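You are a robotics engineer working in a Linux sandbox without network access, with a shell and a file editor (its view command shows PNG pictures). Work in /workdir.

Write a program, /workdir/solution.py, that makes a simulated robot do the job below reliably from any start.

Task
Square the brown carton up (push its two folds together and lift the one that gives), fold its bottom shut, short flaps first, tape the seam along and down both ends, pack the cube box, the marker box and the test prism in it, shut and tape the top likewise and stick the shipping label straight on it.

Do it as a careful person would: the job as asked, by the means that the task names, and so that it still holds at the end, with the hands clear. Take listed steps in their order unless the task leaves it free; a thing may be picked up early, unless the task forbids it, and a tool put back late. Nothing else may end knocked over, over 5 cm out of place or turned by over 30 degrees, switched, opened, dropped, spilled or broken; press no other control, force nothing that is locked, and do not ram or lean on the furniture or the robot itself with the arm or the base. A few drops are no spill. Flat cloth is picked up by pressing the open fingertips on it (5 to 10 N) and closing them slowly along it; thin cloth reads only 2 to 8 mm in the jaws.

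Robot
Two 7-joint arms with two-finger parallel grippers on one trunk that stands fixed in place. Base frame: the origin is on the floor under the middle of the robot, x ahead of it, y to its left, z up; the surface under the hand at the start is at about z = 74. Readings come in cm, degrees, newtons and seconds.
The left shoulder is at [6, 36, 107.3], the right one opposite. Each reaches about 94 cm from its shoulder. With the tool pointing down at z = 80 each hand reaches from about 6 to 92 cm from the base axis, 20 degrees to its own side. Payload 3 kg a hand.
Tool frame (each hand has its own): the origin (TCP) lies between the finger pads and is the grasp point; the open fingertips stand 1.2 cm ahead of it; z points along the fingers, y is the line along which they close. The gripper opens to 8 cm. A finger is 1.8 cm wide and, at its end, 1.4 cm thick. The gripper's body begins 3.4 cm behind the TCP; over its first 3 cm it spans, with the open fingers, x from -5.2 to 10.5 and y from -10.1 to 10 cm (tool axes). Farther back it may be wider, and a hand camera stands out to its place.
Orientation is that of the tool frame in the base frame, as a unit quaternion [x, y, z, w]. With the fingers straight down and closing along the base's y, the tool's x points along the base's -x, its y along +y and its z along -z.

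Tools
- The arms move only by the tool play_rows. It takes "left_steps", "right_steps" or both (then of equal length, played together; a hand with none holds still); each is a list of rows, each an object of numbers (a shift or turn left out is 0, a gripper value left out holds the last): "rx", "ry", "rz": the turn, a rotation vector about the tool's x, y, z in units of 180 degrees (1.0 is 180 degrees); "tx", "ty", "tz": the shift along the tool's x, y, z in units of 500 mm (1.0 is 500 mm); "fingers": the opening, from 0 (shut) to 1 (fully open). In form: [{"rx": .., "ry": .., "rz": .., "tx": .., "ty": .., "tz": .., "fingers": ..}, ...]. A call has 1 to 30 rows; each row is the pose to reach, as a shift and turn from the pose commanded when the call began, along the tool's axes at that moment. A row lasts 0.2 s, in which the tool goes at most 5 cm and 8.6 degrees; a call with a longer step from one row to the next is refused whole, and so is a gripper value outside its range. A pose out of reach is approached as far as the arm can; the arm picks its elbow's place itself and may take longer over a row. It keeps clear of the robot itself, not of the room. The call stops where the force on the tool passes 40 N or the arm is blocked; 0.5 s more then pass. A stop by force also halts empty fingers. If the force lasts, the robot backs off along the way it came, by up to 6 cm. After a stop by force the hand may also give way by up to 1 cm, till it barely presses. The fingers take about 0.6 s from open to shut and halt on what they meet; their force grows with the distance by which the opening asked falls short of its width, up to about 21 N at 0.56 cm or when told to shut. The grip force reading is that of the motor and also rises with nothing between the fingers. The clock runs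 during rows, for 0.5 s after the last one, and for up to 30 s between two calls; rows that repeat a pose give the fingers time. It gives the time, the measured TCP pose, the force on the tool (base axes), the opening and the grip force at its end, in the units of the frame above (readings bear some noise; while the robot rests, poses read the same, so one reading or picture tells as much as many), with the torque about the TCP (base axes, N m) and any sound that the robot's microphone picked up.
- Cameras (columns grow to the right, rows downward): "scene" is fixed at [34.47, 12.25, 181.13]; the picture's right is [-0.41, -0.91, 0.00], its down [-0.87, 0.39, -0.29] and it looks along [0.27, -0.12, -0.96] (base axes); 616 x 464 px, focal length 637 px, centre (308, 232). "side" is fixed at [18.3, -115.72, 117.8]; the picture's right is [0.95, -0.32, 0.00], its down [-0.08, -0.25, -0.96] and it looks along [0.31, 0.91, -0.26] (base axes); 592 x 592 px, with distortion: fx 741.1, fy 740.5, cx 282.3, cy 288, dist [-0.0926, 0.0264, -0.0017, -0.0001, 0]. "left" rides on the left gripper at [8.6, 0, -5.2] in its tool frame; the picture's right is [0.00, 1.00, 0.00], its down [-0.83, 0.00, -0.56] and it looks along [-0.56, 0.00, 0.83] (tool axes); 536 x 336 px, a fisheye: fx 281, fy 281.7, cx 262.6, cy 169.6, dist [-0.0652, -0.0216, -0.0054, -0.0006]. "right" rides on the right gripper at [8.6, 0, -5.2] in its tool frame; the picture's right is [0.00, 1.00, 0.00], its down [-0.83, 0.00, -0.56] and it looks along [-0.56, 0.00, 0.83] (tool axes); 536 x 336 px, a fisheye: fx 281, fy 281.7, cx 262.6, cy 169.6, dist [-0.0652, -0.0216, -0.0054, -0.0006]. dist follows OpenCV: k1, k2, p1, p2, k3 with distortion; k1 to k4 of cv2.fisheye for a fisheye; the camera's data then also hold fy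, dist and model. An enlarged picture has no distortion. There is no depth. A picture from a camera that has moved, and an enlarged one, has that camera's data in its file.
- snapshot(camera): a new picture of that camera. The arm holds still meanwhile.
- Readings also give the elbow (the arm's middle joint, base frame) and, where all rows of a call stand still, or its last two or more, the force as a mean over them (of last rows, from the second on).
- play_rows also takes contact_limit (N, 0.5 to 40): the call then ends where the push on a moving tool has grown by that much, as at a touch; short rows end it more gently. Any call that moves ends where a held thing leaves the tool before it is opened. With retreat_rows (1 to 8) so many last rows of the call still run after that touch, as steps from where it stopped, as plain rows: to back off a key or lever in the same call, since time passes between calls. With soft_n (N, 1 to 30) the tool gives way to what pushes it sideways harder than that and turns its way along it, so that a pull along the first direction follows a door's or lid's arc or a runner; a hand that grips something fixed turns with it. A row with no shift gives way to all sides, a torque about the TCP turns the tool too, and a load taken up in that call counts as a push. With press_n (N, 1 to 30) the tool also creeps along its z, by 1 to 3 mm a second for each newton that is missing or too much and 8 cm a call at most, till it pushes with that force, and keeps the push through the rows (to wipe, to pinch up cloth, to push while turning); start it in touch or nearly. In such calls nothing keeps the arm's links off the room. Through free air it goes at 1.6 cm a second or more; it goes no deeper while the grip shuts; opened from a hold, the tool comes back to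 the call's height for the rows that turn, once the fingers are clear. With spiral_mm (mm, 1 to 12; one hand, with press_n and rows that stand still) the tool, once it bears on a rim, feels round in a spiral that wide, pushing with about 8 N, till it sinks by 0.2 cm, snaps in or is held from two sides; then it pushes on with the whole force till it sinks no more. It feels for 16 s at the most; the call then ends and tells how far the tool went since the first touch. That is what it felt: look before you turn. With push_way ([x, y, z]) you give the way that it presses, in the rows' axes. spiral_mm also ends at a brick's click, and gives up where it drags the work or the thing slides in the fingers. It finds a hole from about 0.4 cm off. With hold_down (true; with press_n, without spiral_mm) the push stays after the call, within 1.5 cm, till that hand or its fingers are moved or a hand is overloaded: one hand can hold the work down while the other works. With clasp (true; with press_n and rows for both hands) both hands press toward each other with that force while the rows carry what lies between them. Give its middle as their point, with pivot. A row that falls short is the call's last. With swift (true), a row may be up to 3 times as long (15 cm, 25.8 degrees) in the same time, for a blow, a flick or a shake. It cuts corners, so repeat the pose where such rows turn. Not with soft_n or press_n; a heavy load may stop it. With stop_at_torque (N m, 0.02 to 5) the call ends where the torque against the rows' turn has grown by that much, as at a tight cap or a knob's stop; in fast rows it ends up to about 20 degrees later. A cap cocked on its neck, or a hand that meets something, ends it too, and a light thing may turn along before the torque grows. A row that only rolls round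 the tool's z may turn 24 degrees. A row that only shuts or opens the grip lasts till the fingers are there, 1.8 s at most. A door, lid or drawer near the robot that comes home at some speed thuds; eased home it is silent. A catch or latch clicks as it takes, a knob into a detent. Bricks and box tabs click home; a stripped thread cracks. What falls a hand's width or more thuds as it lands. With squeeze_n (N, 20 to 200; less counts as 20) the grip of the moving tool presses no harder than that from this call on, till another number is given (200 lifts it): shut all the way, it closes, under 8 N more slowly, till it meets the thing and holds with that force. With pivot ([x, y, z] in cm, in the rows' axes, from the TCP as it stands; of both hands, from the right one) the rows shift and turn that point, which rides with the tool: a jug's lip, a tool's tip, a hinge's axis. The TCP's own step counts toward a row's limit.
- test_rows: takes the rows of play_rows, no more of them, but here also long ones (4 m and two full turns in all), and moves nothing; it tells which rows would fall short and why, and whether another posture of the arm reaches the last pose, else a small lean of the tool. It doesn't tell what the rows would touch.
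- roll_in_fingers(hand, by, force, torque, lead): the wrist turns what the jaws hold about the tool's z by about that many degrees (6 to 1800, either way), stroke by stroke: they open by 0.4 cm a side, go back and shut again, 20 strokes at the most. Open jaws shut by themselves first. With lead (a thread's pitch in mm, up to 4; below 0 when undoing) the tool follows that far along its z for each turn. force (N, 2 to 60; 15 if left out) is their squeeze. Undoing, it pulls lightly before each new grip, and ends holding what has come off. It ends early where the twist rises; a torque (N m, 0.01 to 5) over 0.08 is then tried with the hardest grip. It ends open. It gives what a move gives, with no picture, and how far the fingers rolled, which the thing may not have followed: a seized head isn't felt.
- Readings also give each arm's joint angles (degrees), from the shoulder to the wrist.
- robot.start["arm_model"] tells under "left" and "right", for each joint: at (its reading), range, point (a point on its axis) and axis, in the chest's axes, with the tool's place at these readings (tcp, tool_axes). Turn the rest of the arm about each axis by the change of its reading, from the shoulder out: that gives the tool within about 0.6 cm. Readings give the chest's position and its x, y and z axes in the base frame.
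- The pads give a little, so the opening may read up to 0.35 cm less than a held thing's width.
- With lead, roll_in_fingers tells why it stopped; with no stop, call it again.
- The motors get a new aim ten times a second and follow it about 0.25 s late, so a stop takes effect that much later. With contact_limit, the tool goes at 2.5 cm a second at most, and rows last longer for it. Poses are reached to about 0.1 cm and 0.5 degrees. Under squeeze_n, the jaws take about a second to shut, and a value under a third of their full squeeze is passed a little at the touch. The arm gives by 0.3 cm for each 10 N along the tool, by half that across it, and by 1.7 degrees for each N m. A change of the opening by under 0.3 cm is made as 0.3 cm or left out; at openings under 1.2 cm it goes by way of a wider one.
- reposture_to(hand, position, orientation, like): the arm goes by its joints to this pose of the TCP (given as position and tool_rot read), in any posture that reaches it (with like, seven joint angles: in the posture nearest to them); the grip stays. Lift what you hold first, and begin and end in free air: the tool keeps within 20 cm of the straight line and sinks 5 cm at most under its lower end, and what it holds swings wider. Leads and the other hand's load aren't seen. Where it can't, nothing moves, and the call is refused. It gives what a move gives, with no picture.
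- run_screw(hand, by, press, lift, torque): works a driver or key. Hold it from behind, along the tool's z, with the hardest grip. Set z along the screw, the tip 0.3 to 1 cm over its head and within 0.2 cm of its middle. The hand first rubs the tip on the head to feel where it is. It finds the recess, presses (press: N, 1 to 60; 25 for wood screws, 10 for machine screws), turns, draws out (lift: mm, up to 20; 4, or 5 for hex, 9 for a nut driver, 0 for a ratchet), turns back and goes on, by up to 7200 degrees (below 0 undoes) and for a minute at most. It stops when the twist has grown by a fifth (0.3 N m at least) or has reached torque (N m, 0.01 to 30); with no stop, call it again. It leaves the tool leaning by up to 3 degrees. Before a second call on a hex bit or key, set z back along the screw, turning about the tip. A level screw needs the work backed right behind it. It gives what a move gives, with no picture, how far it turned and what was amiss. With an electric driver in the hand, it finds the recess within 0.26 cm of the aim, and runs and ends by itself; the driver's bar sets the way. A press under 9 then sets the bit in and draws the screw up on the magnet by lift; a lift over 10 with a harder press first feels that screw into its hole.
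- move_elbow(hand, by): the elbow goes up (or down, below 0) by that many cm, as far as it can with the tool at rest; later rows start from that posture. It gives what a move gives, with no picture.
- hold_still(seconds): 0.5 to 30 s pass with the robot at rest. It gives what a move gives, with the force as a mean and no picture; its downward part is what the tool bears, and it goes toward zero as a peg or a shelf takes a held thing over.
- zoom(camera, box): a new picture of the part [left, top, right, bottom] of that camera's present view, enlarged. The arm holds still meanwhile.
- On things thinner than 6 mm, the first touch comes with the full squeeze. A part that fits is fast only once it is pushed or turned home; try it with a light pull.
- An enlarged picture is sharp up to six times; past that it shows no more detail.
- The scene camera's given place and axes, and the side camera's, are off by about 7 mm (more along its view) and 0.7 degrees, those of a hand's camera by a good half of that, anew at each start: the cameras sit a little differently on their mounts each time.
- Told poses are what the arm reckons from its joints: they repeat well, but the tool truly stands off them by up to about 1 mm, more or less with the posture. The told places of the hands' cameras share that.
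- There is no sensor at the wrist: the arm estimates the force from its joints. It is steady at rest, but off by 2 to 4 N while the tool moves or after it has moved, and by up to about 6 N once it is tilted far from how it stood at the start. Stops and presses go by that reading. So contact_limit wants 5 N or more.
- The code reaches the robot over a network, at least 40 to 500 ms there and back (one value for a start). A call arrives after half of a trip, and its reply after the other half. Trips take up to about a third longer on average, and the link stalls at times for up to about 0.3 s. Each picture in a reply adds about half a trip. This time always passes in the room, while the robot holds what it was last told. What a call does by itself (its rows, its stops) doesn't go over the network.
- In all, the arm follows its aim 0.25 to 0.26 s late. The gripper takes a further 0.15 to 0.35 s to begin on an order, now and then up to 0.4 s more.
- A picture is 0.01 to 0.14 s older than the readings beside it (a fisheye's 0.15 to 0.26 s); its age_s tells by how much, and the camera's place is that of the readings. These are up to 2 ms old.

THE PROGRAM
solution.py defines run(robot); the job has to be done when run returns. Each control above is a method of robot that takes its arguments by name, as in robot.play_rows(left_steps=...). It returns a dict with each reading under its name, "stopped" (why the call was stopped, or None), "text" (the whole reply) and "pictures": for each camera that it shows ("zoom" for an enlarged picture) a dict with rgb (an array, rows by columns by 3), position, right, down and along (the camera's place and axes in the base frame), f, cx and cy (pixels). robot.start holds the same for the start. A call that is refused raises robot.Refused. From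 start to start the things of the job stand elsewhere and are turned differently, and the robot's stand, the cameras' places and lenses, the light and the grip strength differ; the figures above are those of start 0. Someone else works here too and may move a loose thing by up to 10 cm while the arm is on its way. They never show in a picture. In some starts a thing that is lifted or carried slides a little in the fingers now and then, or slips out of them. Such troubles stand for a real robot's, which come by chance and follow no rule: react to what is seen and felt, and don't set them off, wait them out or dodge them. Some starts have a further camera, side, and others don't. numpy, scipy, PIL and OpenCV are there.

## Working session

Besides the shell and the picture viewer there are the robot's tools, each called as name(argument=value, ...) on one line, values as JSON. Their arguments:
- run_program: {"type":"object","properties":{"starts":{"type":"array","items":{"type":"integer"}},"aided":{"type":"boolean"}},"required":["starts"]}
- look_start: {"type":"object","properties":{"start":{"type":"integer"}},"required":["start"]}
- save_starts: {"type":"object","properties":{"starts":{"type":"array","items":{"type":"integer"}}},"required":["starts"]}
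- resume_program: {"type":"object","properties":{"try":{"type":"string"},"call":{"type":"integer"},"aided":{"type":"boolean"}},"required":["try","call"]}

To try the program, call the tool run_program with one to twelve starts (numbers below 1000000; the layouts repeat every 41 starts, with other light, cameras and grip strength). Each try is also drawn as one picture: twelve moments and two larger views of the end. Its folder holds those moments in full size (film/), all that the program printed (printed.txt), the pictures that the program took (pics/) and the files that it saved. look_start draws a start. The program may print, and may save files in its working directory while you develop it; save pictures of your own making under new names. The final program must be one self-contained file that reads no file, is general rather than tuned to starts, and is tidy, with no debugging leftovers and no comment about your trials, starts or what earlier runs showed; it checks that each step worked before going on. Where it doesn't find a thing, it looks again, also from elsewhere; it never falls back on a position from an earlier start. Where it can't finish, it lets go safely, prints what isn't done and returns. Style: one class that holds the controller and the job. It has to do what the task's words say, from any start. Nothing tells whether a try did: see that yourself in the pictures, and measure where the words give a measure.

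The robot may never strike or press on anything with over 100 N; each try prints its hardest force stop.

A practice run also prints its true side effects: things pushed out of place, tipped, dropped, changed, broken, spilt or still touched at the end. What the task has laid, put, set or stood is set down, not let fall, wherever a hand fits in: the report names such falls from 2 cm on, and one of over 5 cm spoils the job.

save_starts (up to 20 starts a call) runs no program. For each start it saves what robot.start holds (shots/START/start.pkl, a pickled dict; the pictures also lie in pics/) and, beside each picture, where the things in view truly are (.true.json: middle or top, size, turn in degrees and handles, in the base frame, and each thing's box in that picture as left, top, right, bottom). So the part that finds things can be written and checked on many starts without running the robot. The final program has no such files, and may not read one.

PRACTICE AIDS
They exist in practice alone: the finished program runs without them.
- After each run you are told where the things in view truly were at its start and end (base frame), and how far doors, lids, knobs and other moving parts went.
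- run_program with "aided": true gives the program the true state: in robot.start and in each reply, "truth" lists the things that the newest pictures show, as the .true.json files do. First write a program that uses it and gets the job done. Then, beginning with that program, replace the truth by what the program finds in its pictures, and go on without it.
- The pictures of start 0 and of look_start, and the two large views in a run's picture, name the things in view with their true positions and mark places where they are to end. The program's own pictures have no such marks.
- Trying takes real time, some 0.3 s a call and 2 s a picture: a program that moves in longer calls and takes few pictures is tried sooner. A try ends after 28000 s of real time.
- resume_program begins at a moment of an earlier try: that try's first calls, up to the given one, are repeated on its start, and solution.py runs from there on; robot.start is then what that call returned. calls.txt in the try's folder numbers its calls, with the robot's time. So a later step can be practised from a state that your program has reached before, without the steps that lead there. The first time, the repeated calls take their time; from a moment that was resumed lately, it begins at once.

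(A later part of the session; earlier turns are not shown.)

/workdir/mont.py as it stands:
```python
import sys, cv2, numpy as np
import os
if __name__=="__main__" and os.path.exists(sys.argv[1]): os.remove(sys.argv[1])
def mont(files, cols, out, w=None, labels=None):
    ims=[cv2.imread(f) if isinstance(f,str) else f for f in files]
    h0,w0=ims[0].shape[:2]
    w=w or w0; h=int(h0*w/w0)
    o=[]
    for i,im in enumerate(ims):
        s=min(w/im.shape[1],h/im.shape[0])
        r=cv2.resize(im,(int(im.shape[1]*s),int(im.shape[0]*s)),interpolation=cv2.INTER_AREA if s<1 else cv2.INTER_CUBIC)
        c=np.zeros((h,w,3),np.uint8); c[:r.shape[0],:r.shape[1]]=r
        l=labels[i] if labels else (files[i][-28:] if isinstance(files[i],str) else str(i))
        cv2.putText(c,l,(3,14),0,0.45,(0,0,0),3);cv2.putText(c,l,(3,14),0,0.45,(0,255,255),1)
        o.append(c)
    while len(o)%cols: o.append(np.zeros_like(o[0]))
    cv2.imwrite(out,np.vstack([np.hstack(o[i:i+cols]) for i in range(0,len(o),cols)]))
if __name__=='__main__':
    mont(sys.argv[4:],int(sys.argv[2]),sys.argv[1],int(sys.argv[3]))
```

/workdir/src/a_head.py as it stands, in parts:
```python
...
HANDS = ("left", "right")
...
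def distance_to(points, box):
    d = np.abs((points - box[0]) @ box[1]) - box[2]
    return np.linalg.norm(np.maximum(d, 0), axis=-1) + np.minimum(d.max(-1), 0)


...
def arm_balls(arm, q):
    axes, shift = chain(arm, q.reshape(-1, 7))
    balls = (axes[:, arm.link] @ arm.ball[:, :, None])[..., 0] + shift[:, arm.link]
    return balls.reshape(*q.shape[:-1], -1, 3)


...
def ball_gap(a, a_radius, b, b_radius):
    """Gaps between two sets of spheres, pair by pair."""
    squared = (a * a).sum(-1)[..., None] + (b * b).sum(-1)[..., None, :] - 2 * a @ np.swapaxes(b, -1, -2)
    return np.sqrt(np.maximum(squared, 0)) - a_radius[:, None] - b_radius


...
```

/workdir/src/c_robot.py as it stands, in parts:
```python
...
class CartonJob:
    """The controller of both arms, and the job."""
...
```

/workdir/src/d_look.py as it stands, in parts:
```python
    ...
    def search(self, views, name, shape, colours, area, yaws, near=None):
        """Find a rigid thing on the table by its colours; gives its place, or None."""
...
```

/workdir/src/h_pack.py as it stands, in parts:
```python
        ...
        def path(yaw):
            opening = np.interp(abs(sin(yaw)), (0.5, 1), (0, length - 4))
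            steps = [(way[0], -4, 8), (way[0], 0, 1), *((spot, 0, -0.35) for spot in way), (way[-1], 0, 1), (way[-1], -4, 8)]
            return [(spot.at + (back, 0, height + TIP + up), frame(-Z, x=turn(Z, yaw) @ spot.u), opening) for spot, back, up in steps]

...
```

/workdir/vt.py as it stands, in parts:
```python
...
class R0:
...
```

run_program(starts=[2,12,30,22], aided=true)

```text
start 2: the program ran to its end; ended at 98 s after 73 calls; force stops 0; side effects: none; picture: runs/071_start2/film.png
truly, at the start (base frame, cm): brown carton middle [50.3, -9.2, 74.2], turned -108.0 degrees; cube box middle [36.7, 33.3, 75.5], turned 165.0 degrees; brown carton inside top [46.1, -7.8, 82.3], turned -108.0 degrees; marker box middle [45.9, 14.4, 75.7], turned 22.0 degrees; test prism middle [33.2, 14.3, 75.8], turned -94.0 degrees; shipping label middle [58.0, 20.0, 81.5], turned -90.0 degrees; brown carton left wall middle [51.3, -6.4, 74.8], turned to 2.0 degrees (shut 90.0, open 0.0); brown carton left top flap middle [59.6, -9.1, 74.8], turned to 0.0 degrees (shut 90.0, open 0.0); brown carton front top flap middle [59.0, -12.1, 74.2], turned to 0.0 degrees (shut 90.0, open 0.0); label feeder middle [60.6, 20.0, 77.7], turned -90.0 degrees; brown carton back wall middle [45.3, -24.4, 75.1], turned to 178.0 degrees (shut 90.0, open 0.0); brown carton back top flap middle [54.0, -27.3, 75.1], turned to 0.0 degrees (shut 90.0, open 0.0); brown carton left bottom flap middle [43.0, -3.6, 74.8], turned to 0.0 degrees (shut 90.0, open 0.0); brown carton front bottom flap middle [41.6, -6.4, 74.2], turned to 0.0 degrees (shut 90.0, open 0.0); brown carton right wall middle [44.4, -27.3, 74.5], turned to 2.0 degrees (shut 90.0, open 0.0); brown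 carton back bottom flap middle [36.6, -21.6, 75.1], turned to 0.0 degrees (shut 90.0, open 0.0)
truly, at the end (base frame, cm): brown carton middle [50.3, -9.2, 74.2], turned -108.0 degrees; cube box middle [36.7, 33.3, 75.5], turned 165.0 degrees; brown carton inside top [46.1, -7.8, 82.3], turned -108.0 degrees; marker box middle [45.9, 14.4, 75.7], turned 22.0 degrees; test prism middle [33.2, 14.3, 75.8], turned -94.0 degrees; shipping label middle [58.0, 20.0, 81.5], turned -90.0 degrees; red tape gun middle [44.9, -48.3, 76.9], turned 5.0 degrees; label feeder middle [60.6, 20.0, 77.7], turned -90.0 degrees
truly, parts that move: brown carton left wall turns from 90 (shut) to 0 (open) degrees: 2 at the start, 2 to 2 on the way, 2 at the end; brown carton left top flap turns from 90 (shut) to 0 (open) degrees: 0 at the start, 0 to 0 on the way, 0 at the end; brown carton front top flap turns from 90 (shut) to 0 (open) degrees: 0 at the start, 0 to 0 on the way, 0 at the end; brown carton back wall turns from 90 (shut) to 0 (open) degrees: 178 at the start, 178 to 178 on the way, 178 at the end; brown carton back top flap turns from 90 (shut) to 0 (open) degrees: 0 at the start, 0 to 0 on the way, 0 at the end; brown carton left bottom flap turns from 90 (shut) to 0 (open) degrees: 0 at the start, 0 to 0 on the way, 0 at the end; brown carton front bottom flap turns from 90 (shut) to 0 (open) degrees: 0 at the start, 0 to 0 on the way, 0 at the end; brown carton right wall turns from 90 (shut) to 0 (open) degrees: 2 at the start, 2 to 2 on the way, 2 at the end
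FAILED in room call 53: an arm finds no clear way
done: survey 11

start 12: the program ran to its end; ended at 1445 s after 563 calls; force stops 0; side effects: none; picture: runs/071_start12/film.png
truly, at the start (base frame, cm): brown carton middle [67.5, 3.0, 74.2], turned -90.0 degrees; cube box middle [79.8, 41.9, 75.5], turned 153.0 degrees; brown carton inside top [63.0, 3.0, 82.3], turned -90.0 degrees; marker box middle [83.8, 18.6, 75.7], turned 168.0 degrees; test prism middle [56.5, 31.6, 75.8], turned 146.0 degrees; shipping label middle [83.0, 30.0, 81.5], turned -90.0 degrees; brown carton back bottom flap middle [58.4, -13.0, 75.1], turned to 0.0 degrees (shut 90.0, open 0.0); brown carton front bottom flap middle [58.4, 3.0, 74.2], turned to 0.0 degrees (shut 90.0, open 0.0); brown carton right bottom flap middle [58.8, -16.0, 74.5], turned to -0.0 degrees (shut 90.0, open 0.0); brown carton left bottom flap middle [58.8, 6.0, 74.8], turned to 0.0 degrees (shut 90.0, open 0.0); brown carton back wall middle [67.5, -13.0, 75.1], turned to 178.0 degrees (shut 90.0, open 0.0); brown carton right wall middle [67.5, -16.0, 74.5], turned to 2.0 degrees (shut 90.0, open 0.0); brown carton left wall middle [67.5, 6.0, 74.8], turned to 2.0 degrees (shut 90.0, open 0.0); brown carton back top flap middle [76.6, -13.0, 75.1], turned to 0.0 degrees (shut 90.0, open 0.0); brown carton right top flap middle [76.2, -16.0, 74.5], turned to -0.0 degrees (shut 90.0, open 0.0); brown carton front top flap middle [76.6, 3.0, 74.2], turned to 0.0 degrees (shut 90.0, open 0.0)
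truly, at the end (base frame, cm): brown carton middle [66.8, -8.2, 79.3], turned -71.0 degrees; cube box middle [56.1, -3.4, 76.2], turned 19.0 degrees; brown carton inside top [59.1, -10.9, 74.8], turned -71.0 degrees; marker box middle [58.6, -11.4, 76.3], turned 9.0 degrees; test prism middle [57.9, -12.6, 79.7], turned 100.0 degrees; shipping label middle [62.9, -9.4, 84.5], turned -161.0 degrees; brown carton right top flap middle [61.4, -17.7, 83.9], turned to 89.9 degrees (shut 90.0, open 0.0); brown carton back top flap middle [55.2, -12.5, 84.3], turned to 89.9 degrees (shut 90.0, open 0.0); brown carton left top flap middle [56.8, -4.3, 83.9], turned to 89.9 degrees (shut 90.0, open 0.0); brown carton left wall middle [55.4, -0.5, 79.2], turned to 89.0 degrees (shut 90.0, open 0.0); brown carton back wall middle [51.4, -13.8, 79.2], turned to 91.0 degrees (shut 90.0, open 0.0); brown carton right wall middle [62.8, -21.6, 79.2], turned to 89.0 degrees (shut 90.0, open 0.0); brown carton front top flap middle [62.9, -9.5, 84.3], turned to 90.2 degrees (shut 90.0, open 0.0)
truly, parts that move: brown carton back bottom flap turns from 90 (shut) to 0 (open) degrees: 0 at the start, -92.6 to 90.3 on the way, 89.9 at the end; brown carton front bottom flap turns from 90 (shut) to 0 (open) degrees: 0 at the start, -89.9 to 90.3 on the way, 89.9 at the end; brown carton right bottom flap turns from 90 (shut) to 0 (open) degrees: -0 at the start, -0 to 146.6 on the way, 89.7 at the end; brown carton left bottom flap turns from 90 (shut) to 0 (open) degrees: 0 at the start, 0 to 146.9 on the way, 89.7 at the end; brown carton back wall turns from 90 (shut) to 0 (open) degrees: 178 at the start, 45 to 178 on the way, 91 at the end; brown carton right wall turns from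 90 (shut) to 0 (open) degrees: 2 at the start, 2 to 135 on the way, 89 at the end; brown carton left wall turns from 90 (shut) to 0 (open) degrees: 2 at the start, 2 to 135 on the way, 89 at the end; brown carton back top flap turns from 90 (shut) to 0 (open) degrees: 0 at the start, -89.1 to 90.3 on the way, 89.9 at the end
! 378  left hand out of reach, approached as far as the arm can: row 10 (row 10: the arm would meet the other arm; short by 0.6
STOPPED 378 in sweep_long_flaps: a move was stopped (a pose is out of reach)
skew -0.4 true [-0.2  4.1 10.5] 0
done: survey 11, room 43, square 59, stand 75, splay 85, short 115, long 130, tape 192, turn 234, pack 341, short2 373, long2 440, tape2 503, label 542, tidy 563

start 30: the program ran to its end; ended at 1228 s after 505 calls; force stops 0; side effects: none; picture: runs/071_start30/film.png
truly, at the start (base frame, cm): cube box middle [54.9, 3.6, 75.5], turned -4.0 degrees; brown carton inside top [70.0, -5.3, 82.3], turned -142.0 degrees; marker box middle [59.5, 18.1, 75.7], turned -72.0 degrees; test prism middle [56.5, 30.8, 75.8], turned -108.0 degrees; shipping label middle [81.2, 19.7, 81.5], turned -116.0 degrees; brown carton back top flap middle [65.8, -25.9, 75.1], turned to 0.0 degrees (shut 90.0, open 0.0); brown carton right top flap middle [63.2, -27.4, 74.5], turned to -0.0 degrees (shut 90.0, open 0.0); brown carton back wall middle [60.2, -18.7, 75.1], turned to 178.0 degrees (shut 90.0, open 0.0); brown carton right wall middle [57.8, -20.6, 74.5], turned to 2.0 degrees (shut 90.0, open 0.0); brown carton right bottom flap middle [52.4, -13.7, 74.5], turned to -0.0 degrees (shut 90.0, open 0.0); brown carton back bottom flap middle [54.6, -11.5, 75.1], turned to 0.0 degrees (shut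 90.0, open 0.0); red tape gun middle [69.5, -46.9, 76.9], turned -21.0 degrees; brown carton front top flap middle [78.4, -16.1, 74.2], turned to 0.0 degrees (shut 90.0, open 0.0); brown carton left top flap middle [80.5, -13.9, 74.8], turned to 0.0 degrees (shut 90.0, open 0.0); brown carton left wall middle [75.2, -7.0, 74.8], turned to 2.0 degrees (shut 90.0, open 0.0); brown carton front bottom flap middle [67.2, -1.7, 74.2], turned to 0.0 degrees (shut 90.0, open 0.0)
truly, at the end (base frame, cm): brown carton middle [61.2, -18.4, 79.3], turned -79.0 degrees; cube box middle [50.9, -12.2, 76.2], turned -167.0 degrees; brown carton inside top [53.2, -19.9, 74.8], turned -79.0 degrees; marker box middle [52.2, -20.3, 76.2], turned 1.0 degrees; test prism middle [52.3, -20.3, 79.8], turned -89.0 degrees; shipping label middle [57.0, -19.2, 84.5], turned -169.0 degrees; brown carton right top flap middle [54.4, -27.1, 83.9], turned to 89.9 degrees (shut 90.0, open 0.0); brown carton back top flap middle [49.2, -21.1, 84.3], turned to 89.9 degrees (shut 90.0, open 0.0); brown carton left top flap middle [52.0, -13.1, 83.9], turned to 89.9 degrees (shut 90.0, open 0.0); brown carton right wall middle [55.3, -31.1, 79.2], turned to 88.4 degrees (shut 90.0, open 0.0); brown carton left wall middle [51.1, -9.1, 79.2], turned to 88.4 degrees (shut 90.0, open 0.0); brown carton front top flap middle [57.2, -19.2, 84.3], turned to 90.2 degrees (shut 90.0, open 0.0); brown carton back wall middle [45.2, -21.9, 79.2], turned to 91.6 degrees (shut 90.0, open 0.0); brown carton right bottom flap middle [54.5, -27.1, 74.6], turned to 89.7 degrees (shut 90.0, open 0.0)
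truly, parts that move: brown carton back top flap turns from 90 (shut) to 0 (open) degrees: 0 at the start, -88.4 to 90.3 on the way, 89.9 at the end; brown carton right top flap turns from 90 (shut) to 0 (open) degrees: -0 at the start, -3 to 144 on the way, 89.9 at the end; brown carton back wall turns from 90 (shut) to 0 (open) degrees: 178 at the start, 45 to 178 on the way, 91.6 at the end; brown carton right wall turns from 90 (shut) to 0 (open) degrees: 2 at the start, 2 to 135 on the way, 88.4 at the end; brown carton right bottom flap turns from 90 (shut) to 0 (open) degrees: -0 at the start, -0.1 to 146.8 on the way, 89.7 at the end; brown carton back bottom flap turns from 90 (shut) to 0 (open) degrees: 0 at the start, -93.9 to 90.3 on the way, 89.9 at the end; brown carton front top flap turns from 90 (shut) to 0 (open) degrees: 0 at the start, -91.8 to 90.3 on the way, 90.2 at the end; brown carton left top flap turns from 90 (shut) to 0 (open) degrees: 0 at the start, 0 to 139.2 on the way, 89.9 at the end
skew -0.6 true [-0.1  3.9 10.5] 0
done: survey 11, room 42, square 60, stand 74, splay 84, short 113, long 124, tape 186, turn 227, pack 329, short2 361, long2 387, tape2 446, label 485, tidy 505

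start 22: the program ran to its end; ended at 1521 s after 611 calls; force stops 0; side effects: none; picture: runs/071_start22/film.png
truly, at the start (base frame, cm): brown carton middle [67.5, -6.6, 74.2], turned -76.0 degrees; cube box middle [66.1, 31.8, 75.5], turned 22.0 degrees; brown carton inside top [63.2, -7.7, 82.3], turned -76.0 degrees; marker box middle [65.3, 15.8, 75.7], turned 45.0 degrees; test prism middle [52.5, 6.0, 75.8], turned 10.0 degrees; shipping label middle [90.2, 13.3, 81.5], turned -51.0 degrees; brown carton back bottom flap middle [62.5, -24.3, 75.1], turned to 0.0 degrees (shut 90.0, open 0.0); brown carton right bottom flap middle [63.5, -27.1, 74.5], turned to -0.0 degrees (shut 90.0, open 0.0); brown carton back wall middle [71.3, -22.1, 75.1], turned to 178.0 degrees (shut 90.0, open 0.0); brown carton right wall middle [72.0, -25.1, 74.5], turned to 2.0 degrees (shut 90.0, open 0.0); brown carton front bottom flap middle [58.6, -8.8, 74.2], turned to 0.0 degrees (shut 90.0, open 0.0); brown carton left bottom flap middle [58.3, -5.8, 74.8], turned to 0.0 degrees (shut 90.0, open 0.0); brown carton back top flap middle [80.2, -20.0, 75.1], turned to 0.0 degrees (shut 90.0, open 0.0); brown carton right top flap middle [80.5, -23.0, 74.5], turned to -0.0 degrees (shut 90.0, open 0.0); brown carton left wall middle [66.8, -3.7, 74.8], turned to 2.0 degrees (shut 90.0, open 0.0); red tape gun middle [67.1, -49.1, 76.9], turned 3.0 degrees
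truly, at the end (base frame, cm): brown carton middle [65.1, -13.8, 79.3], turned -76.0 degrees; cube box middle [54.5, -8.1, 76.2], turned 15.0 degrees; brown carton inside top [57.2, -15.8, 74.8], turned -76.0 degrees; marker box middle [56.4, -16.1, 76.2], turned 4.0 degrees; test prism middle [57.4, -15.4, 79.7], turned -86.0 degrees; shipping label middle [61.0, -14.9, 84.5], turned -165.0 degrees; brown carton left top flap middle [55.6, -9.0, 83.9], turned to 89.9 degrees (shut 90.0, open 0.0); brown carton right top flap middle [58.8, -22.9, 83.9], turned to 89.9 degrees (shut 90.0, open 0.0); brown carton back top flap middle [53.3, -17.1, 84.3], turned to 89.9 degrees (shut 90.0, open 0.0); brown carton left wall middle [54.6, -5.1, 79.2], turned to 88.6 degrees (shut 90.0, open 0.0); brown carton right wall middle [59.9, -26.8, 79.2], turned to 88.6 degrees (shut 90.0, open 0.0); brown carton back wall middle [49.3, -18.1, 79.2], turned to 91.4 degrees (shut 90.0, open 0.0); brown carton front top flap middle [61.2, -14.8, 84.3], turned to 90.2 degrees (shut 90.0, open 0.0)
truly, parts that move: brown carton back bottom flap turns from 90 (shut) to 0 (open) degrees: 0 at the start, -93.2 to 90.3 on the way, 90 at the end; brown carton right bottom flap turns from 90 (shut) to 0 (open) degrees: -0 at the start, -0.1 to 145.7 on the way, 89.7 at the end; brown carton back wall turns from 90 (shut) to 0 (open) degrees: 178 at the start, 45 to 178 on the way, 91.4 at the end; brown carton right wall turns from 90 (shut) to 0 (open) degrees: 2 at the start, 2 to 135 on the way, 88.6 at the end; brown carton front bottom flap turns from 90 (shut) to 0 (open) degrees: 0 at the start, -89.8 to 90.3 on the way, 89.9 at the end; brown carton left bottom flap turns from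 90 (shut) to 0 (open) degrees: 0 at the start, 0 to 146.6 on the way, 89.7 at the end; brown carton back top flap turns from 90 (shut) to 0 (open) degrees: 0 at the start, -89.8 to 90.3 on the way, 89.9 at the end; brown carton right top flap turns from 90 (shut) to 0 (open) degrees: -0 at the start, -3 to 144.9 on the way, 89.9 at the end
bare 3
STOPPED 478 in lay_tape: the tape does not take on the first half
bare 2
skew 0.4 true [ 0.1  4.  10.5] 1
done: survey 11, room 44, square 62, stand 88, splay 98, short 127, long 138, tape 256, turn 292, pack 391, short2 422, long2 438, tape2 558, label 595, tidy 611
```

```bash
cd /workdir; grep -v "^## plan" runs/071_start2/log.txt | tail -50 | sed -e 's/F\[[^]]*\]//g' | cut -c1-230 | head -60; cut -c1-250 v/d3.txt | awk 'NF>12'
```

```text
43 repo t78 l[ 43.9  28.  115. ]  g8.00 q[  5 -35   4 141   9  68 -53] r[ 33.9 -75.9  93.8]  g8.00 q[  29  -29  -85  148  -99   39 -164]
## REFUSED reposture_to right [  43.  -55.  -93.  162.  -92.   34. -155.]: it found no way there; nothing moved
44 repo t79 l[ 43.9  28.  115. ]  g8.00 q[  5 -35   4 141   9  68 -53] r[ 33.9 -75.9  93.8]  g8.00 q[  29  -29  -85  148  -99   39 -164]
## REFUSED reposture_to right [  43.  -55.  -93.  162.  -92.   34. -155.]: it found no way there; nothing moved
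45 repo t81 l[ 43.9  28.  115. ]  g8.00 q[  5 -35   4 141   9  68 -53] r[  8.6 -92.3  98.8]  g8.00 q[   5  -50  -88  136 -101   49 -160]
46 repo t83 l[ 43.9  28.  115. ]  g8.00 q[  5 -35   4 141   9  68 -53] r[ 18.6 -88.7 100.3]  g8.00 q[  13  -58  -82  136  -88   60 -151]
47 repo t84 l[ 43.8  28.  115. ]  g8.00 q[  5 -35   4 142   9  68 -53] r[ 35.5 -72.3  93.5]  g8.00 q[  28  -58  -87  149  -91   47 -153]
## REFUSED reposture_to right [  43.  -55.  -93.  162.  -92.   34. -155.]: it found no way there; nothing moved
48 repo t86 l[ 43.8  28.  115. ]  g8.00 q[  5 -35   4 142   9  68 -53] r[ 50.2 -81.9 108.6]  g8.00 q[  53  -33  -89  127 -119   50 -146]
49 repo t89 l[ 43.8  28.  115. ]  g8.00 q[  5 -35   4 141   9  68 -53] r[ 51.4 -43.8  97.2]  g8.00 q[  57  -33  -68  157 -123   44 -162]
## REFUSED reposture_to right [  43.  -55.  -93.  162.  -92.   34. -155.]: it found no way there; nothing moved
50 repo t91 l[ 43.8  28.  115. ]  g8.00 q[  5 -35   4 141   9  68 -53] r[ 53.2 -45.2 100.8]  g8.00 q[  50  -32  -65  156 -149   39 -163]
51 repo t93 l[ 43.8  28.  115. ]  g8.00 q[  5 -35   4 142   9  68 -53] r[ 51.5 -30.7  94.2]  g8.00 q[  71  -18  -68  154 -131   29 -154]
## REFUSED reposture_to right [  43.  -55.  -93.  162.  -92.   34. -155.]: it found no way there; nothing moved
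52 repo t96 l[ 43.8  28.  115. ]  g8.00 q[  5 -35   4 141   9  68 -53] r[ 48.5 -68.6 103. ]  g8.00 q[  37  -28  -72  145 -122   42 -159]
53 repo t98 l[ 43.8  28.  115. ]  g8.00 q[  5 -35   4 141   9  68 -53] r[ 34.1 -75.8  93.9]  g8.00 q[  29  -30  -85  148  -98   39 -164]
## REFUSED reposture_to right [  43.  -55.  -93.  162.  -92.   34. -155.]: it found no way there; nothing moved
## FAILED in room call 53: an arm finds no clear way
Traceback (most recent call last):
  File "solution.py", line 2319, in run
    step()
    ~~~~^^
  File "solution.py", line 1255, in make_room
    self.bring_gun_to(self.gun_place())
    ~~~~~~~~~~~~~~~~~^^^^^^^^^^^^^^^^^^
  File "solution.py", line 1719, in bring_gun_to
    self.attempt(self.slide_gun, goal)
    ~~~~~~~~~~~~^^^^^^^^^^^^^^^^^^^^^^
  File "solution.py", line 2254, in attempt
    return CartonJob.attempt(self, told)
           ~~~~~~~~~~~~~~~~~^^^^^^^^^^^^
  File "solution.py", line 582, in attempt
    action(*arguments, **named)
    ~~~~~~^^^^^^^^^^^^^^^^^^^^^
  File "solution.py", line 2251, in told
    try: action(*a, **k)
         ~~~~~~^^^^^^^^^
  File "solution.py", line 1639, in slide_gun
    slide, _ = self.grasp_gun(then)
               ~~~~~~~~~~~~~~^^^^^^
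  File "solution.py", line 1611, in grasp_gun
    best = self.prepare(*(joined({"right": down}, *moves) for moves in choices))
  File "solution.py", line 2227, in prepare
    best = CartonJob.prepare(self, *choices)
  File "solution.py", line 702, in prepare
    self.travel(**goals)
    ~~~~~~~~~~~^^^^^^^^^
  File "solution.py", line 757, in travel
    raise RuntimeError("an arm finds no clear way")
RuntimeError: an arm finds no clear way
1 xe 52.333333333333336 st [ 62.83 -11.  ] legs 154 cpu 41 tape:grasp_gun cost 23 | pack:DRAG cube [0. 7.] 0 | pack:DRAG mark [-2. -3.] 30
2 xe 30.666666666666657 st [ 50.17 -13.  ] legs 158 cpu 47 tape:grasp_gun cost 22 | turn:clasp cost 35
4 xe 38.66666666666666 st [ 53.67 -13.  ] legs 156 cpu 29 pack:DRAG cube [-2.  3.] 0
5 xe 39.0 st [ 54. -13.] legs 151 cpu 32 square:open_walls left ball24 feeder -1 | pack:DRAG cube [-4.  2.] -30 | tape2:play left ball20 feeder -0
6 xe 49.0 st [61. -7.] legs 151 cpu 32 pack:DRAG mark [4. 6.] 30
7 xe 49.33333333333333 st [61.33 -9.  ] legs 154 cpu 34 pack:DRAG cube [-2.  4.] 0 | pack:DRAG mark [-9.  5.] 0
10 xe 44.0 st [ 57.5 -11. ] legs 144 cpu 29 pack:DRAG mark [-2.  3.] 0
11 xe 40.666666666666664 st [ 54.17 -13.  ] legs 149 cpu 29 pack:drag_item left ball27 feeder -1 | pack:drag_item left ball27 feeder -0 | pack:DRAG test [-3.  0.] 0
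12 xe 48.333333333333336 st [60.33 -9.  ] legs 141 cpu 28 pack:DRAG cube [0. 3.] 0 | pack:DRAG mark [-9. -5.] 0
13 xe 43.666666666666664 st [ 57.17 -11.  ] legs 148 cpu 29 pack:DRAG mark [-2.  4.] 0 | pack:withdraw left ball31 feeder -1
15 xe 38.666666666666664 st [ 53.67 -13.  ] legs 139 cpu 29 pack:DRAG cube [-2.  3.] 0
17 xe 49.0 st [ 61. -13.] legs 140 cpu 28 tape:grasp_gun cost 22
18 xe 39.333333333333336 st [ 54.33 -13.  ] legs 151 cpu 28 pack:DRAG test [-4.  2.] 0
19 xe 38.99999999999999 st [ 54. -13.] legs 151 cpu 27 pack:DRAG test [-4. -6.] 0
20 xe 39.00000000000001 st [ 54. -13.] legs 147 cpu 33 pack:DRAG mark [-2. -3.] 0
22 xe 44.0 st [ 57.5 -15. ] legs 149 cpu 34 tape:grasp_gun cost 24 | pack:DRAG test [-2.  3.] 0
24 xe 37.66666666666667 st [ 54.17 -13.  ] legs 145 cpu 33 square:open_walls left ball28 marker box -0
27 xe 44.0 st [ 57.5 -11. ] legs 158 cpu 30 pack:DRAG cube [-2.  3.] 0
28 xe 38.666666666666664 st [ 53.67 -13.  ] legs 153 cpu 35 pack:DRAG cube [3. 0.] 0
30 xe 44.333333333333336 st [ 57.83 -15.  ] legs 149 cpu 36 pack:DRAG cube [-2.  4.] 0
31 xe 39.33333333333334 st [ 54.33 -13.  ] legs 154 cpu 27 pack:DRAG test [-4.  2.] 0
32 xe 50.00000000000001 st [62. -7.] legs 143 cpu 32 pack:drag_item left ball28 feeder -1 | pack:drag_item left ball22 feeder -1 | pack:DRAG cube [-3.  0.] -30
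33 xe 38.666666666666664 st [ 53.67 -13.  ] legs 146 cpu 26 pack:DRAG mark [-2.  3.] 0
34 xe 31.666666666666668 st [ 51.17 -13.  ] legs 148 cpu 32 turn:clasp cost 29
35 xe 45.0 st [58.5 -9. ] legs 139 cpu 26 pack:drag_item cost 47 | pack:DRAG cube [-2. -3.] 0
36 xe 36.99999999999999 st [ 53.5 -13. ] legs 154 cpu 31 pack:DRAG mark [-2.  4.] 0
38 xe 43.0 st [ 56.5 -11. ] legs 155 cpu 31 tape:grasp_gun cost 23
39 xe 35.99999999999999 st [ 54. -13.] legs 146 cpu 31 tape2:play left ball20 feeder -1
```

View /workdir/runs/071_start22/film.png

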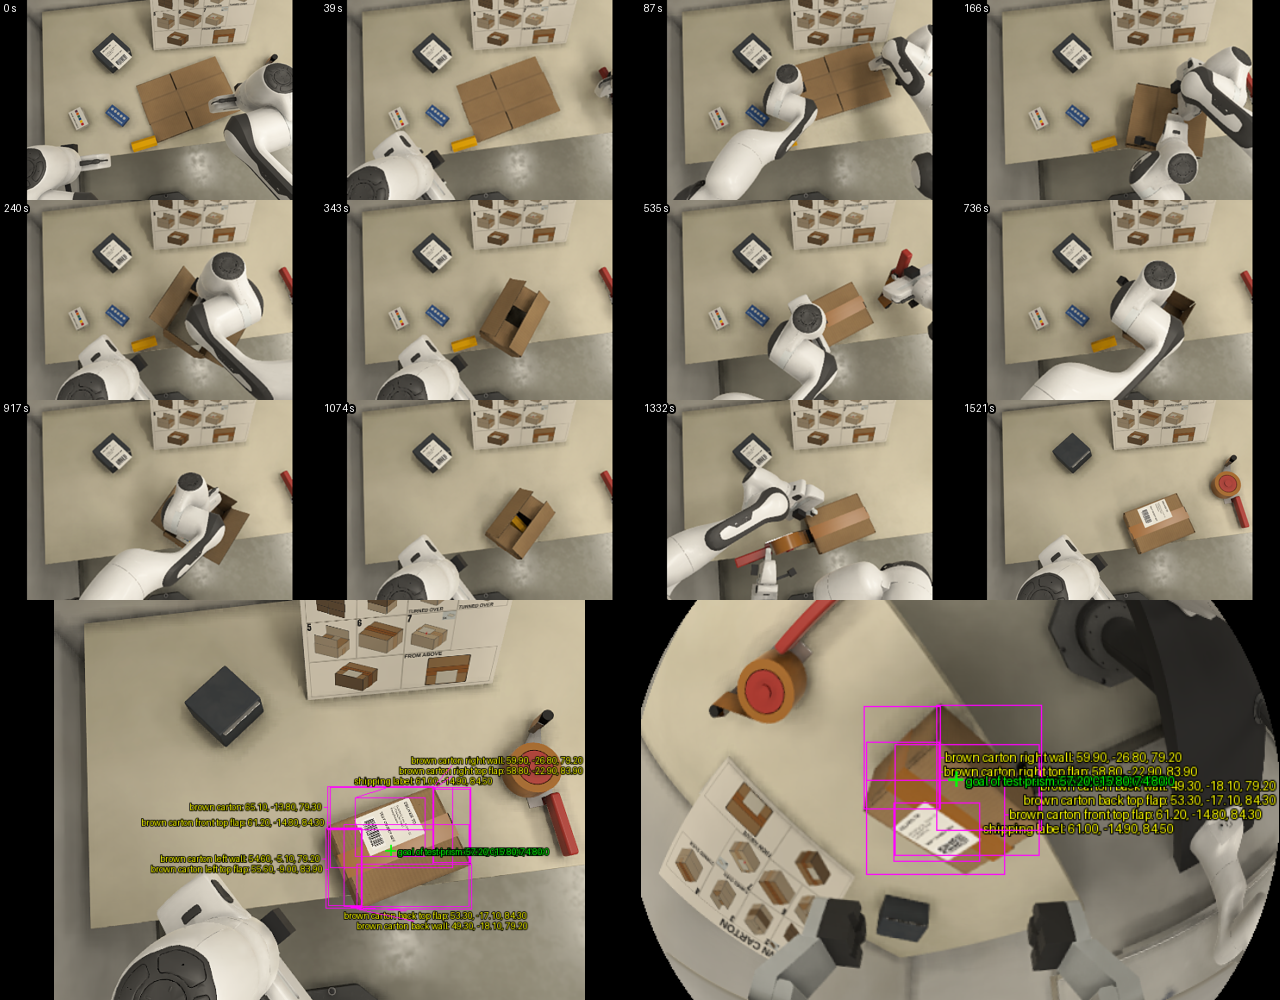

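```bash
cd /workdir; L=runs/071_start22/log.txt; awk '/== long call/,/== tape call/' $L | grep -v "^## plan" | grep -vE "^[0-9]+ (repo|hold)" | sed -e 's/ q\[[^]]*\]//g' -e 's/l\[[^]]*\] F/lF/' -e "s/!None//" | cut -c1-150 | sed -n 5,42p; echo; awk '/== long2 call/,/STOPPED/' $L | grep -v "^## plan" | grep -vE "^[0-9]+ (repo|hold)" | sed -e 's/ q\[[^]]*\]//g' -e 's/l\[[^]]*\] F/lF/' -e "s/!None//" | cut -c1-150 | tail -22
```

```text
## saw [ 58.2 -13.4] y-70.2 o87.7 f[44. 89. 42. 88.] s0.92 | C[50.4, -16.0, 87.1] y-70 t90 I[58.1, -13.2, 91.6] w[87.6] b44,89,42,89 t1,-0,-,-0 
## costs [19]
158 play t385 lF[ 0.2  0.2 -0.8] g8.00 r[ 65.5 -59.4  77.2] F[0.9 0.3 2. ] g5.49
159 play t386 lF[ 0.2  0.2 -0.8] g8.00 r[ 65.5 -59.4  77.2] F[1.  0.1 2.5] g2.19
160 play t390 lF[1.2 0.8 7.6] g4.98 r[ 65.5 -59.4  77.2] F[0.9 0.2 2.4] g2.19
161 play t392 lF[ 0.9  1.  11.1] g4.92 r[ 65.5 -59.4  77.2] F[1.1 0.3 2.3] g2.19
162 play t398 lF[ 0.   0.7 10.4] g4.96 r[ 69.9 -38.3  94.3] F[ 1.7 -2.1 -2.1] g2.19
163 play t400 lF[-0.1  1.2 10.8] g4.96 r[ 66.5 -37.4  95. ] F[ 3.  -0.9 -2.8] g2.19
164 move t401 lF[-0.4  0.6 10.9] g4.96 r[ 66.5 -37.4  95. ] F[ 3.1 -1.  -2.9] g2.19
165 play t405 lF[-0.1  0.6 11.4] g4.98 r[ 68.  -41.5  96.8] F[ 2.9 -1.9 -3.6] g2.19
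166 play t410 lF[0.7 2.2 9.4] g4.98 r[ 67.3 -39.6 104.6] F[ 3.2 -2.9 -3.7] g2.19  ['heard: rip']
167 play t416 lF[ 0.2  1.6 10.2] g5.00 r[ 62.9 -27.5 112.9] F[ 2.7 -2.5 -3.2] g2.19
168 move t418 lF[ 0.6  1.1 10. ] g5.00 r[ 62.9 -27.5 112.9] F[ 3.6 -2.4 -3.4] g2.19
169 play t421 lF[ 2.1 -1.   9.9] g5.00 r[ 63.  -27.5 111.1] F[ 3.4 -3.1  3.2] g2.19  ['heard: rip']
170 play t422 lF[ 2.2 -1.3  9.9] g5.00 r[ 63.  -27.5 111.1] F[ 3.4 -3.   3.5] g2.19
171 play t428 lF[ 0.1  0.2 10.4] g5.00 r[ 59.3 -17.2 111.1] F[ 2.5 -2.9 -0.9] g2.19  ['heard: rip, rip']
172 play t435 lF[ 2.3  1.4 -1.5] g0.00 r[ 59.3 -17.2 111.1] F[ 3.9 -1.9  0.1] g2.19  ['heard: rip']
173 play t438 lF[ 1.1  1.7 -2.5] g0.00 r[ 59.3 -17.2 111.1] F[ 4.1 -1.7  0.4] g2.19
174 play t440 lF[-1.5  2.6  9. ] g0.00 r[ 59.3 -17.2 111.1] F[ 4.6 -1.3 -0.4] g2.19
175 play t445 lF[-0.6  2.3  9. ] g0.00 r[ 56.1  -8.2 111.2] F[ 3.3 -2.2 -2.9] g2.19  ['heard: rip']
176 play t452 lF[0.6 2.2 8.7] g0.00 r[ 50.5   7.3 107.9] F[ 1.2 -2.3 -3. ] g2.19
177 play t456 lF[0.7 2.1 8.7] g0.00 r[48.2 14.  99.9] F[ 2.4 -0.4 -2.6] g2.19  ['heard: snap']
178 play t460 lF[1.2 0.3 9. ] g0.00 r[48.3 13.6 94.6] F[ 1.6  2.1 -2.5] g2.19  ['heard: rip']
179 play t466 lF[0.1 0.4 9.3] g0.00 r[ 51.3   5.1 104.8] F[ 2.1 -0.2 -2.6] g2.19  ['heard: snap']
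180 play t467 lF[0.1 0.1 9.4] g0.00 r[ 51.3   5.1 104.8] F[ 2.1 -0.2 -2.6] g2.19
181 play t470 lF[0.1 0.8 9.8] g0.00 r[ 50.7   6.9 115.6] F[ 1.8 -0.9 -3.5] g2.19
182 play t472 lF[ 0.9  2.4 -3. ] g0.00 r[ 50.7   6.9 115.6] F[ 2.1 -0.6 -2.9] g2.19
183 play t476 lF[ 1.   2.7 -2.1] g0.00 r[ 66.6 -37.5 115.4] F[ 3.4 -1.2 -3.2] g2.19
184 move t478 lF[ 0.8  2.5 -2.4] g0.00 r[ 66.6 -37.5 115.4] F[ 3.2 -1.7 -4. ] g2.19
185 play t480 lF[ 0.2  2.1 -1.5] g0.00 r[ 66.6 -37.4  94.9] F[ 0.8 -2.2 -3.9] g2.19
186 play t487 lF[ 1.7  2.6 -1.1] g0.00 r[ 68.6 -55.5  77.8] F[ 0.   1.1 -1.9] g2.19
187 play t489 lF[ 0.8  1.6 -1.5] g0.00 r[ 65.9 -59.1  77.3] F[ 0.5  0.1 -1.3] g2.19
188 play t490 lF[ 0.9  1.6 -1.5] g0.00 r[ 65.9 -59.1  77.2] F[0.6 0.1 1.9] g5.49
189 play t492 lF[ 1.1  2.1 -2.3] g0.00 r[ 65.8 -59.2  86.2] F[0. 0. 0.] g5.49
## saw [ 58.7 -13.5] y-70.2 o87.4 f[89. 90. 92. 91.] s0.87 | C[50.9, -16.1, 87.1] y-70 t90 I[58.6, -13.2, 91.6] w[87.6] b90,90,90,90 t0,-0,-,-0 
197 play t505 lF[ 0.1  0.2 -0.1] g8.00 r[ 44. -38. 115.] F[ 1.7 -1.1 -0.6] g5.49
200 play t509 lF[0.8 0.7 0.1] g8.00 r[ 59.8 -26.4 109.5] F[ 2.  -1.7  1.5] g8.00
## bare 3

## saw [ 55. -17.] y-75.4 o92.1 f[46. 90. 32. 89.] s0.87 | C[63.0, -14.8, 79.2] y-76 t90 I[55.0, -16.9, 74.8] w[88.7] b-,90,-,- t31,88,44,87 
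## costs [20]
460 play t1122 lF[-0.3 -0.6 -0.9] g7.96 r[ 63.9 -60.   77.2] F[ 1.8 -0.5  1.2] g5.45
461 play t1124 lF[-0.3 -0.6 -0.9] g7.96 r[ 63.8 -60.   77.1] F[ 1.8 -0.5  2. ] g2.19
462 play t1128 lF[-2.9  1.1  8. ] g4.90 r[ 63.8 -60.   77.1] F[ 1.3 -0.2  1.9] g2.19
463 play t1129 lF[-3.1  6.5 26.2] g4.90 r[ 63.7 -60.   77.1] F[ 1.4 -0.4  1.4] g2.19
464 play t1136 lF[-2.7  6.7 24.9] g4.94 r[ 61.  -41.8  94.8] F[ 2.6  0.6 -3.9] g2.19
465 play t1140 lF[-2.6  5.8 24.9] g4.96 r[ 62.  -45.9  89. ] F[ 2.8 -1.7 -3.8] g2.19
466 play t1144 lF[-2.4  5.5 24.7] g4.96 r[ 61.5 -44.   96.7] F[ 4.1 -1.5 -4.4] g2.19
467 play t1147 lF[-2.2  5.4 24.7] g4.96 r[ 62.  -45.7  88.9] F[ 3.2 -3.4 -3.9] g2.19
468 play t1152 lF[-1.9  5.  24.5] g4.96 r[ 61.5 -44.1  96.6] F[ 4.4 -0.8 -4.4] g2.19  ['heard: rip, snap, rip, snap, rip, rip']
469 play t1159 lF[-2.1  5.1 24.4] g4.98 r[ 58.4 -31.8 104.9] F[ 3.8 -8.4 -2.4] g2.20
470 move t1160 lF[-2.1  5.1 24.4] g4.98 r[ 58.4 -31.7 104.9] F[ 4.7 -8.8 -2.8] g2.20
471 play t1164 lF[-1.2  4.2 23.5] g4.98 r[ 58.3 -31.6 103.2] F[ 3.9 -6.6  1.4] g2.20
472 play t1165 lF[-1.2  4.6 23.6] g4.98 r[ 58.3 -31.6 103.2] F[ 3.9 -6.6  1.3] g2.20
473 play t1170 lF[-4.8  7.4 24.4] g4.98 r[ 55.9 -21.6 103. ] F[  7.9 -17.2  -1.4] g3.50
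474 play t1174 lF[-1.7  4.4 24.9] g5.02 r[ 58.2 -31.5 103.8] F[ 2.5 -2.6 -5. ] g2.22
475 play t1179 lF[-6.  11.2 26.8] g5.02 r[ 56.  -21.6 102.7] F[  8.9 -19.3  -1.9] g3.69
476 play t1183 lF[-2.5  7.5 25.1] g5.02 r[ 58.3 -31.5 103.8] F[ 2.4 -3.9 -3.6] g2.20
477 play t1188 lF[-2.9  7.8 24.9] g5.04 r[ 55.7 -21.4 102.6] F[  4.3 -13.7   0.9] g3.46
478 play t1192 lF[-2.4  7.1 24.9] g5.04 r[ 58.2 -31.5 103.8] F[ 2.7 -0.4 -2.6] g2.19  ['heard: snap']
## STOPPED 478 in lay_tape: the tape does not take on the first half
```

```bash
cd /workdir; grep -E "^## plan" runs/071_start2/log.txt | tail -4 | cut -c1-200; grep -E "^37[5-9] " runs/071_start12/log.txt | cut -c1-420; grep -B3 "^37[4-6] " runs/071_start12/log.txt | grep plan | cut -c1-200; for s in 12 22 30; do grep -c REFUSED runs/071_start$s/log.txt; done
```

```text
## plan ['right'] 12.7 [array([  39,  -83,  -74,  162,  -80,   65, -162])]
## plan ['right'] 9.0 [array([  43,  -55,  -93,  162,  -92,   34, -155])]
## plan ['right'] 10.8 [array([  89,   36, -101,  162,   95,   40,   83])]
375 repo t952 l[72.5  2.6 97.6] F[ 0.2  0.5 -2.1] g8.00 q[ -4  51  50  73 -49  74 -84] r[ 45.1 -22.3 118.4] F[ 2.  -0.1  0.9] g6.50 q[-26 -44  34 137  30  70 -61]
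376 repo t954 l[72.6  2.6 97.6] F[ 0.3 -0.7 -1.2] g8.00 q[ -4  51  50  73 -49  74 -84] r[ 50.2 -21.1  97.5] F[0.  2.9 0.5] g6.50 q[-68 -52  81 136  56  69 -68]
377 play t956 l[72.6  2.8 89.6] F[ 0.1  0.6 -1.6] g0.00 q[ -2  56  46  75 -52  67 -82] r[ 50.2 -21.1  89.8] F[0.4 2.1 0.9] g0.00 q[-74 -51  94 138  64  60 -72]
378 play t959 l[68.6 -1.6 91.9] F[ 2.9  2.2 -0.2] g0.00 q[ -4  55  52  78 -44  68 -82] r[ 54.5 -16.6  92. ] F[-1.9 -0.1 -0.1] g0.00 q[-82 -39 101 129  50  54 -59] !None ['left hand out of reach, approached as far as the arm can: row 10 (row 10: the arm would meet the other arm; short by 0.6 cm and 0.0 degrees)']
379 play t961 l[68.6 -1.6 91.8] F[ 3.   2.3 -1. ] g0.00 q[ -4  55  52  78 -44  68 -82] r[ 54.5 -16.6  92. ] F[-2.4  0.8  0.2] g2.49 q[-82 -39 101 129  50  54 -59]
## plan ['left', 'right'] 4.7 [array([ -5,  54,  52,  69, -41,  75, -89]), array([-69, -56,  80, 136,  59,  72, -70])]
## plan ['left', 'right'] 4.6 [array([ -5,  54,  52,  69, -41,  75, -89]), array([-69, -56,  80, 136,  59,  72, -70])]
## plan ['left', 'right'] 4.4 [array([ -5,  52,  53,  73, -51,  75, -83]), array([-69, -56,  80, 136,  59,  72, -70])]
0
0
0
```

```bash
cd /workdir; awk '/== short2 call/,/== long2 call/' runs/071_start22/log.txt | grep -vE "^[0-9]+ (repo)" | sed -e 's/ q\[[^]]*\]//g' -e "s/!None//" | cut -c1-190 | grep -v "## plan"; cat > /tmp/a.py <<'E'
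import sys,re; sys.path.insert(0,'/workdir')
from vt import *
j=CartonJob(R0(0)); acc={h:[] for h in HANDS}; ref=[]; both=[]
for f in glob.glob('runs/*/log.txt'):
    for l in open(f):
        m=re.findall(r'q\[([^]]*)\]',l)
        if len(m)==2 and l[0]!='#':
            q=[np.array(x.split(),float) for x in m]
            for h,x in zip(HANDS,q): acc[h].append(x)
            both.append((q,'would meet' in l,f[5:16]+' '+l.split()[0]))
        m=re.search(r'REFUSED reposture_to (\w+) \[([^]]*)\]: (.*)',l)
        if m and len(m[2].split())==7: ref.append((m[1],tuple(np.array(m[2].split(),float)),m[3][:30],f[5:16]))
def own(h,q):
    arm=j.arm[h]; b=arm_balls(arm,q); G=ball_gap(b[...,10:29,:],arm.radius[10:29],b[...,:6,:],arm.radius[:6])
    col=(distance_to(b[...,8:29,:],j.columns[HANDS.index(h)])-arm.radius[8:29])
    G[...,5:8,:]=99; col[...,7:10]=99
    return G.min((-1,-2)),col.min(-1),G
for h in HANDS:
    q=np.array(acc[h]); o,c,_=own(h,q); print(h,len(q),np.sort(o)[:8],np.sort(c)[:8],np.sort(q[:,3])[-8:])
for r in sorted(set(ref)):
    o,c,G=own(r[0],np.array(r[1])); print(r[0],np.array(r[1]).astype(int),r[2:],o.round(1),np.unravel_index(G.argmin(),G.shape)[0]+10,c.round(1))
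out=[]
for q,hit,w in both:
    G=ball_gap(arm_balls(j.arm['left'],q[0])[:29],j.arm['left'].radius[:29],arm_balls(j.arm['right'],q[1])[:29],j.arm['right'].radius[:29]); G[18:,18:]=99
    out.append((round(G.min(),1),hit,[int(a) for a in np.unravel_index(G.argmin(),G.shape)],w))
print([o for o in out if o[1]]); print(sorted(out)[:14])
E
OMP_NUM_THREADS=1 python /tmp/a.py | sed 's/np.float64//g'
```

```text
## == short2 call 422 t 1030 cpu 1
427 play t1042 l[69.9 -4.  89.5] F[ 0.3 -0.4  0.3] g0.00 r[ 46.5 -26.9  89.6] F[-0.5 -1.5  0.1] g0.00
428 play t1051 l[ 61.4 -12.3  87.6] F[0.  1.5 7.8] g0.00 r[ 55.1 -18.5  87.5] F[ 0.5 -4.8  4.7] g0.00
429 play t1052 l[ 60.8 -12.9  86.6] F[4.9 4.6 5. ] g0.00 r[ 55.3 -18.3  86.9] F[-0.1 -4.2  5.4] g0.00
430 hold t1063 l[ 60.8 -12.9  86.5] F[5.4 2.8 4.9] g0.00 r[ 55.3 -18.3  86.8] F[ 0.2 -4.2  5. ] g0.00
431 play t1066 l[66.1 -7.6 98.8] F[-1.2  0.4  0.5] g0.00 r[ 49.6 -23.8  98.1] F[ 1.9 -0.2  0.9] g0.00
436 hold t1075 l[ 44.   8. 115.] F[ 0.3  1.  -0.3] g0.00 r[ 44. -38. 115.] F[ 0.6 -0.3  1.5] g0.00
## saw [ 57.2 -16.5] y-45.8 o91.4 f[48. 89. 39. 89.] s0.94 | C[62.9, -10.7, 79.2] y-45 t90 I[57.1, -16.5, 74.8] w[88.7] b-,-,-,- t37,88,44,87 
## == long2 call 438 t 1075 cpu 2
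left 4436 [14.35 17.49 17.9  18.88 19.23 19.48 19.48 19.48] [11.49 12.39 13.02 13.02 13.02 13.15 13.15 13.37] [148. 149. 149. 150. 150. 151. 152. 152.]
right 4436 [5.4  5.43 5.62 5.74 5.93 6.17 6.88 6.98] [5.1  5.43 5.54 5.65 5.68 5.88 5.9  6.03] [160. 160. 161. 161. 162. 162. 162. 162.]
left [-39  42  67  93 -22  14 -13] ('it found no way there; nothing', '064_start0/') 27.3 10 31.2
left [-15  35  57 122 -13   1  59] ('it found no way there; nothing', '063_start0/') 27.5 14 22.1
left [-15  35  57 122 -13   1  59] ('it found no way there; nothing', '064_start0/') 27.5 14 22.1
left [ 93  12 -38 108   9  62  72] ('it found no way there; nothing', '051_start0/') 27.8 14 27.1
right [ -19   36   59   92  -38   60 -151] ('it found no way there; nothing', '051_start0/') 28.1 11 33.0
right [  43  -55  -93  162  -92   34 -155] ('it found no way there; nothing', '071_start2/') 10.7 11 11.2
right [  66  -36  -71  133 -125   -7   84] ('it found no way there; nothing', '066_start2/') 21.7 12 21.5
right [  73  -32  -76  125 -135   -6   99] ('it found no way there; nothing', '066_start4/') 22.6 12 23.8
right [  74  -32  -77  126 -130   -5   94] ('it found no way there; nothing', '066_start4/') 22.8 12 23.7
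right [  77  -44 -103   98 -106  -17   43] ('it found no way there; nothing', '066_start2/') 21.6 12 31.1
right [  90  -39 -110   86 -114  -20   56] ('it found no way there; nothing', '066_start4/') 21.1 12 32.8
[((6.8), True, [10, 13], '071_start12 378'), ((1.1), True, [13, 16], '050_start0/ 118')]
[((0.6), False, [10, 13], '044_start0/ 73'), ((1.1), True, [13, 16], '050_start0/ 118'), ((1.3), False, [13, 23], '066_start8/ 201'), ((1.5), False, [17, 28], '066_start8/ 211'), ((1.6), False, [13, 23], '071_start22 475'), ((1.6), False, [13, 23], '071_start30 154'), ((1.7), False, [13, 23], '059_start0/ 362'), ((1.7), False, [13, 23], '071_start12 472'), ((1.7), False, [13, 23], '071_start22 223'), ((1.8), False, [13, 23], '066_start4/ 178'), ((1.8), False, [17, 28], '071_start22 181'), ((1.9), False, [13, 23], '066_start4/ 237'), ((1.9), False, [13, 23], '071_start12 162'), ((1.9), False, [13, 23], '071_start22 171')]
```

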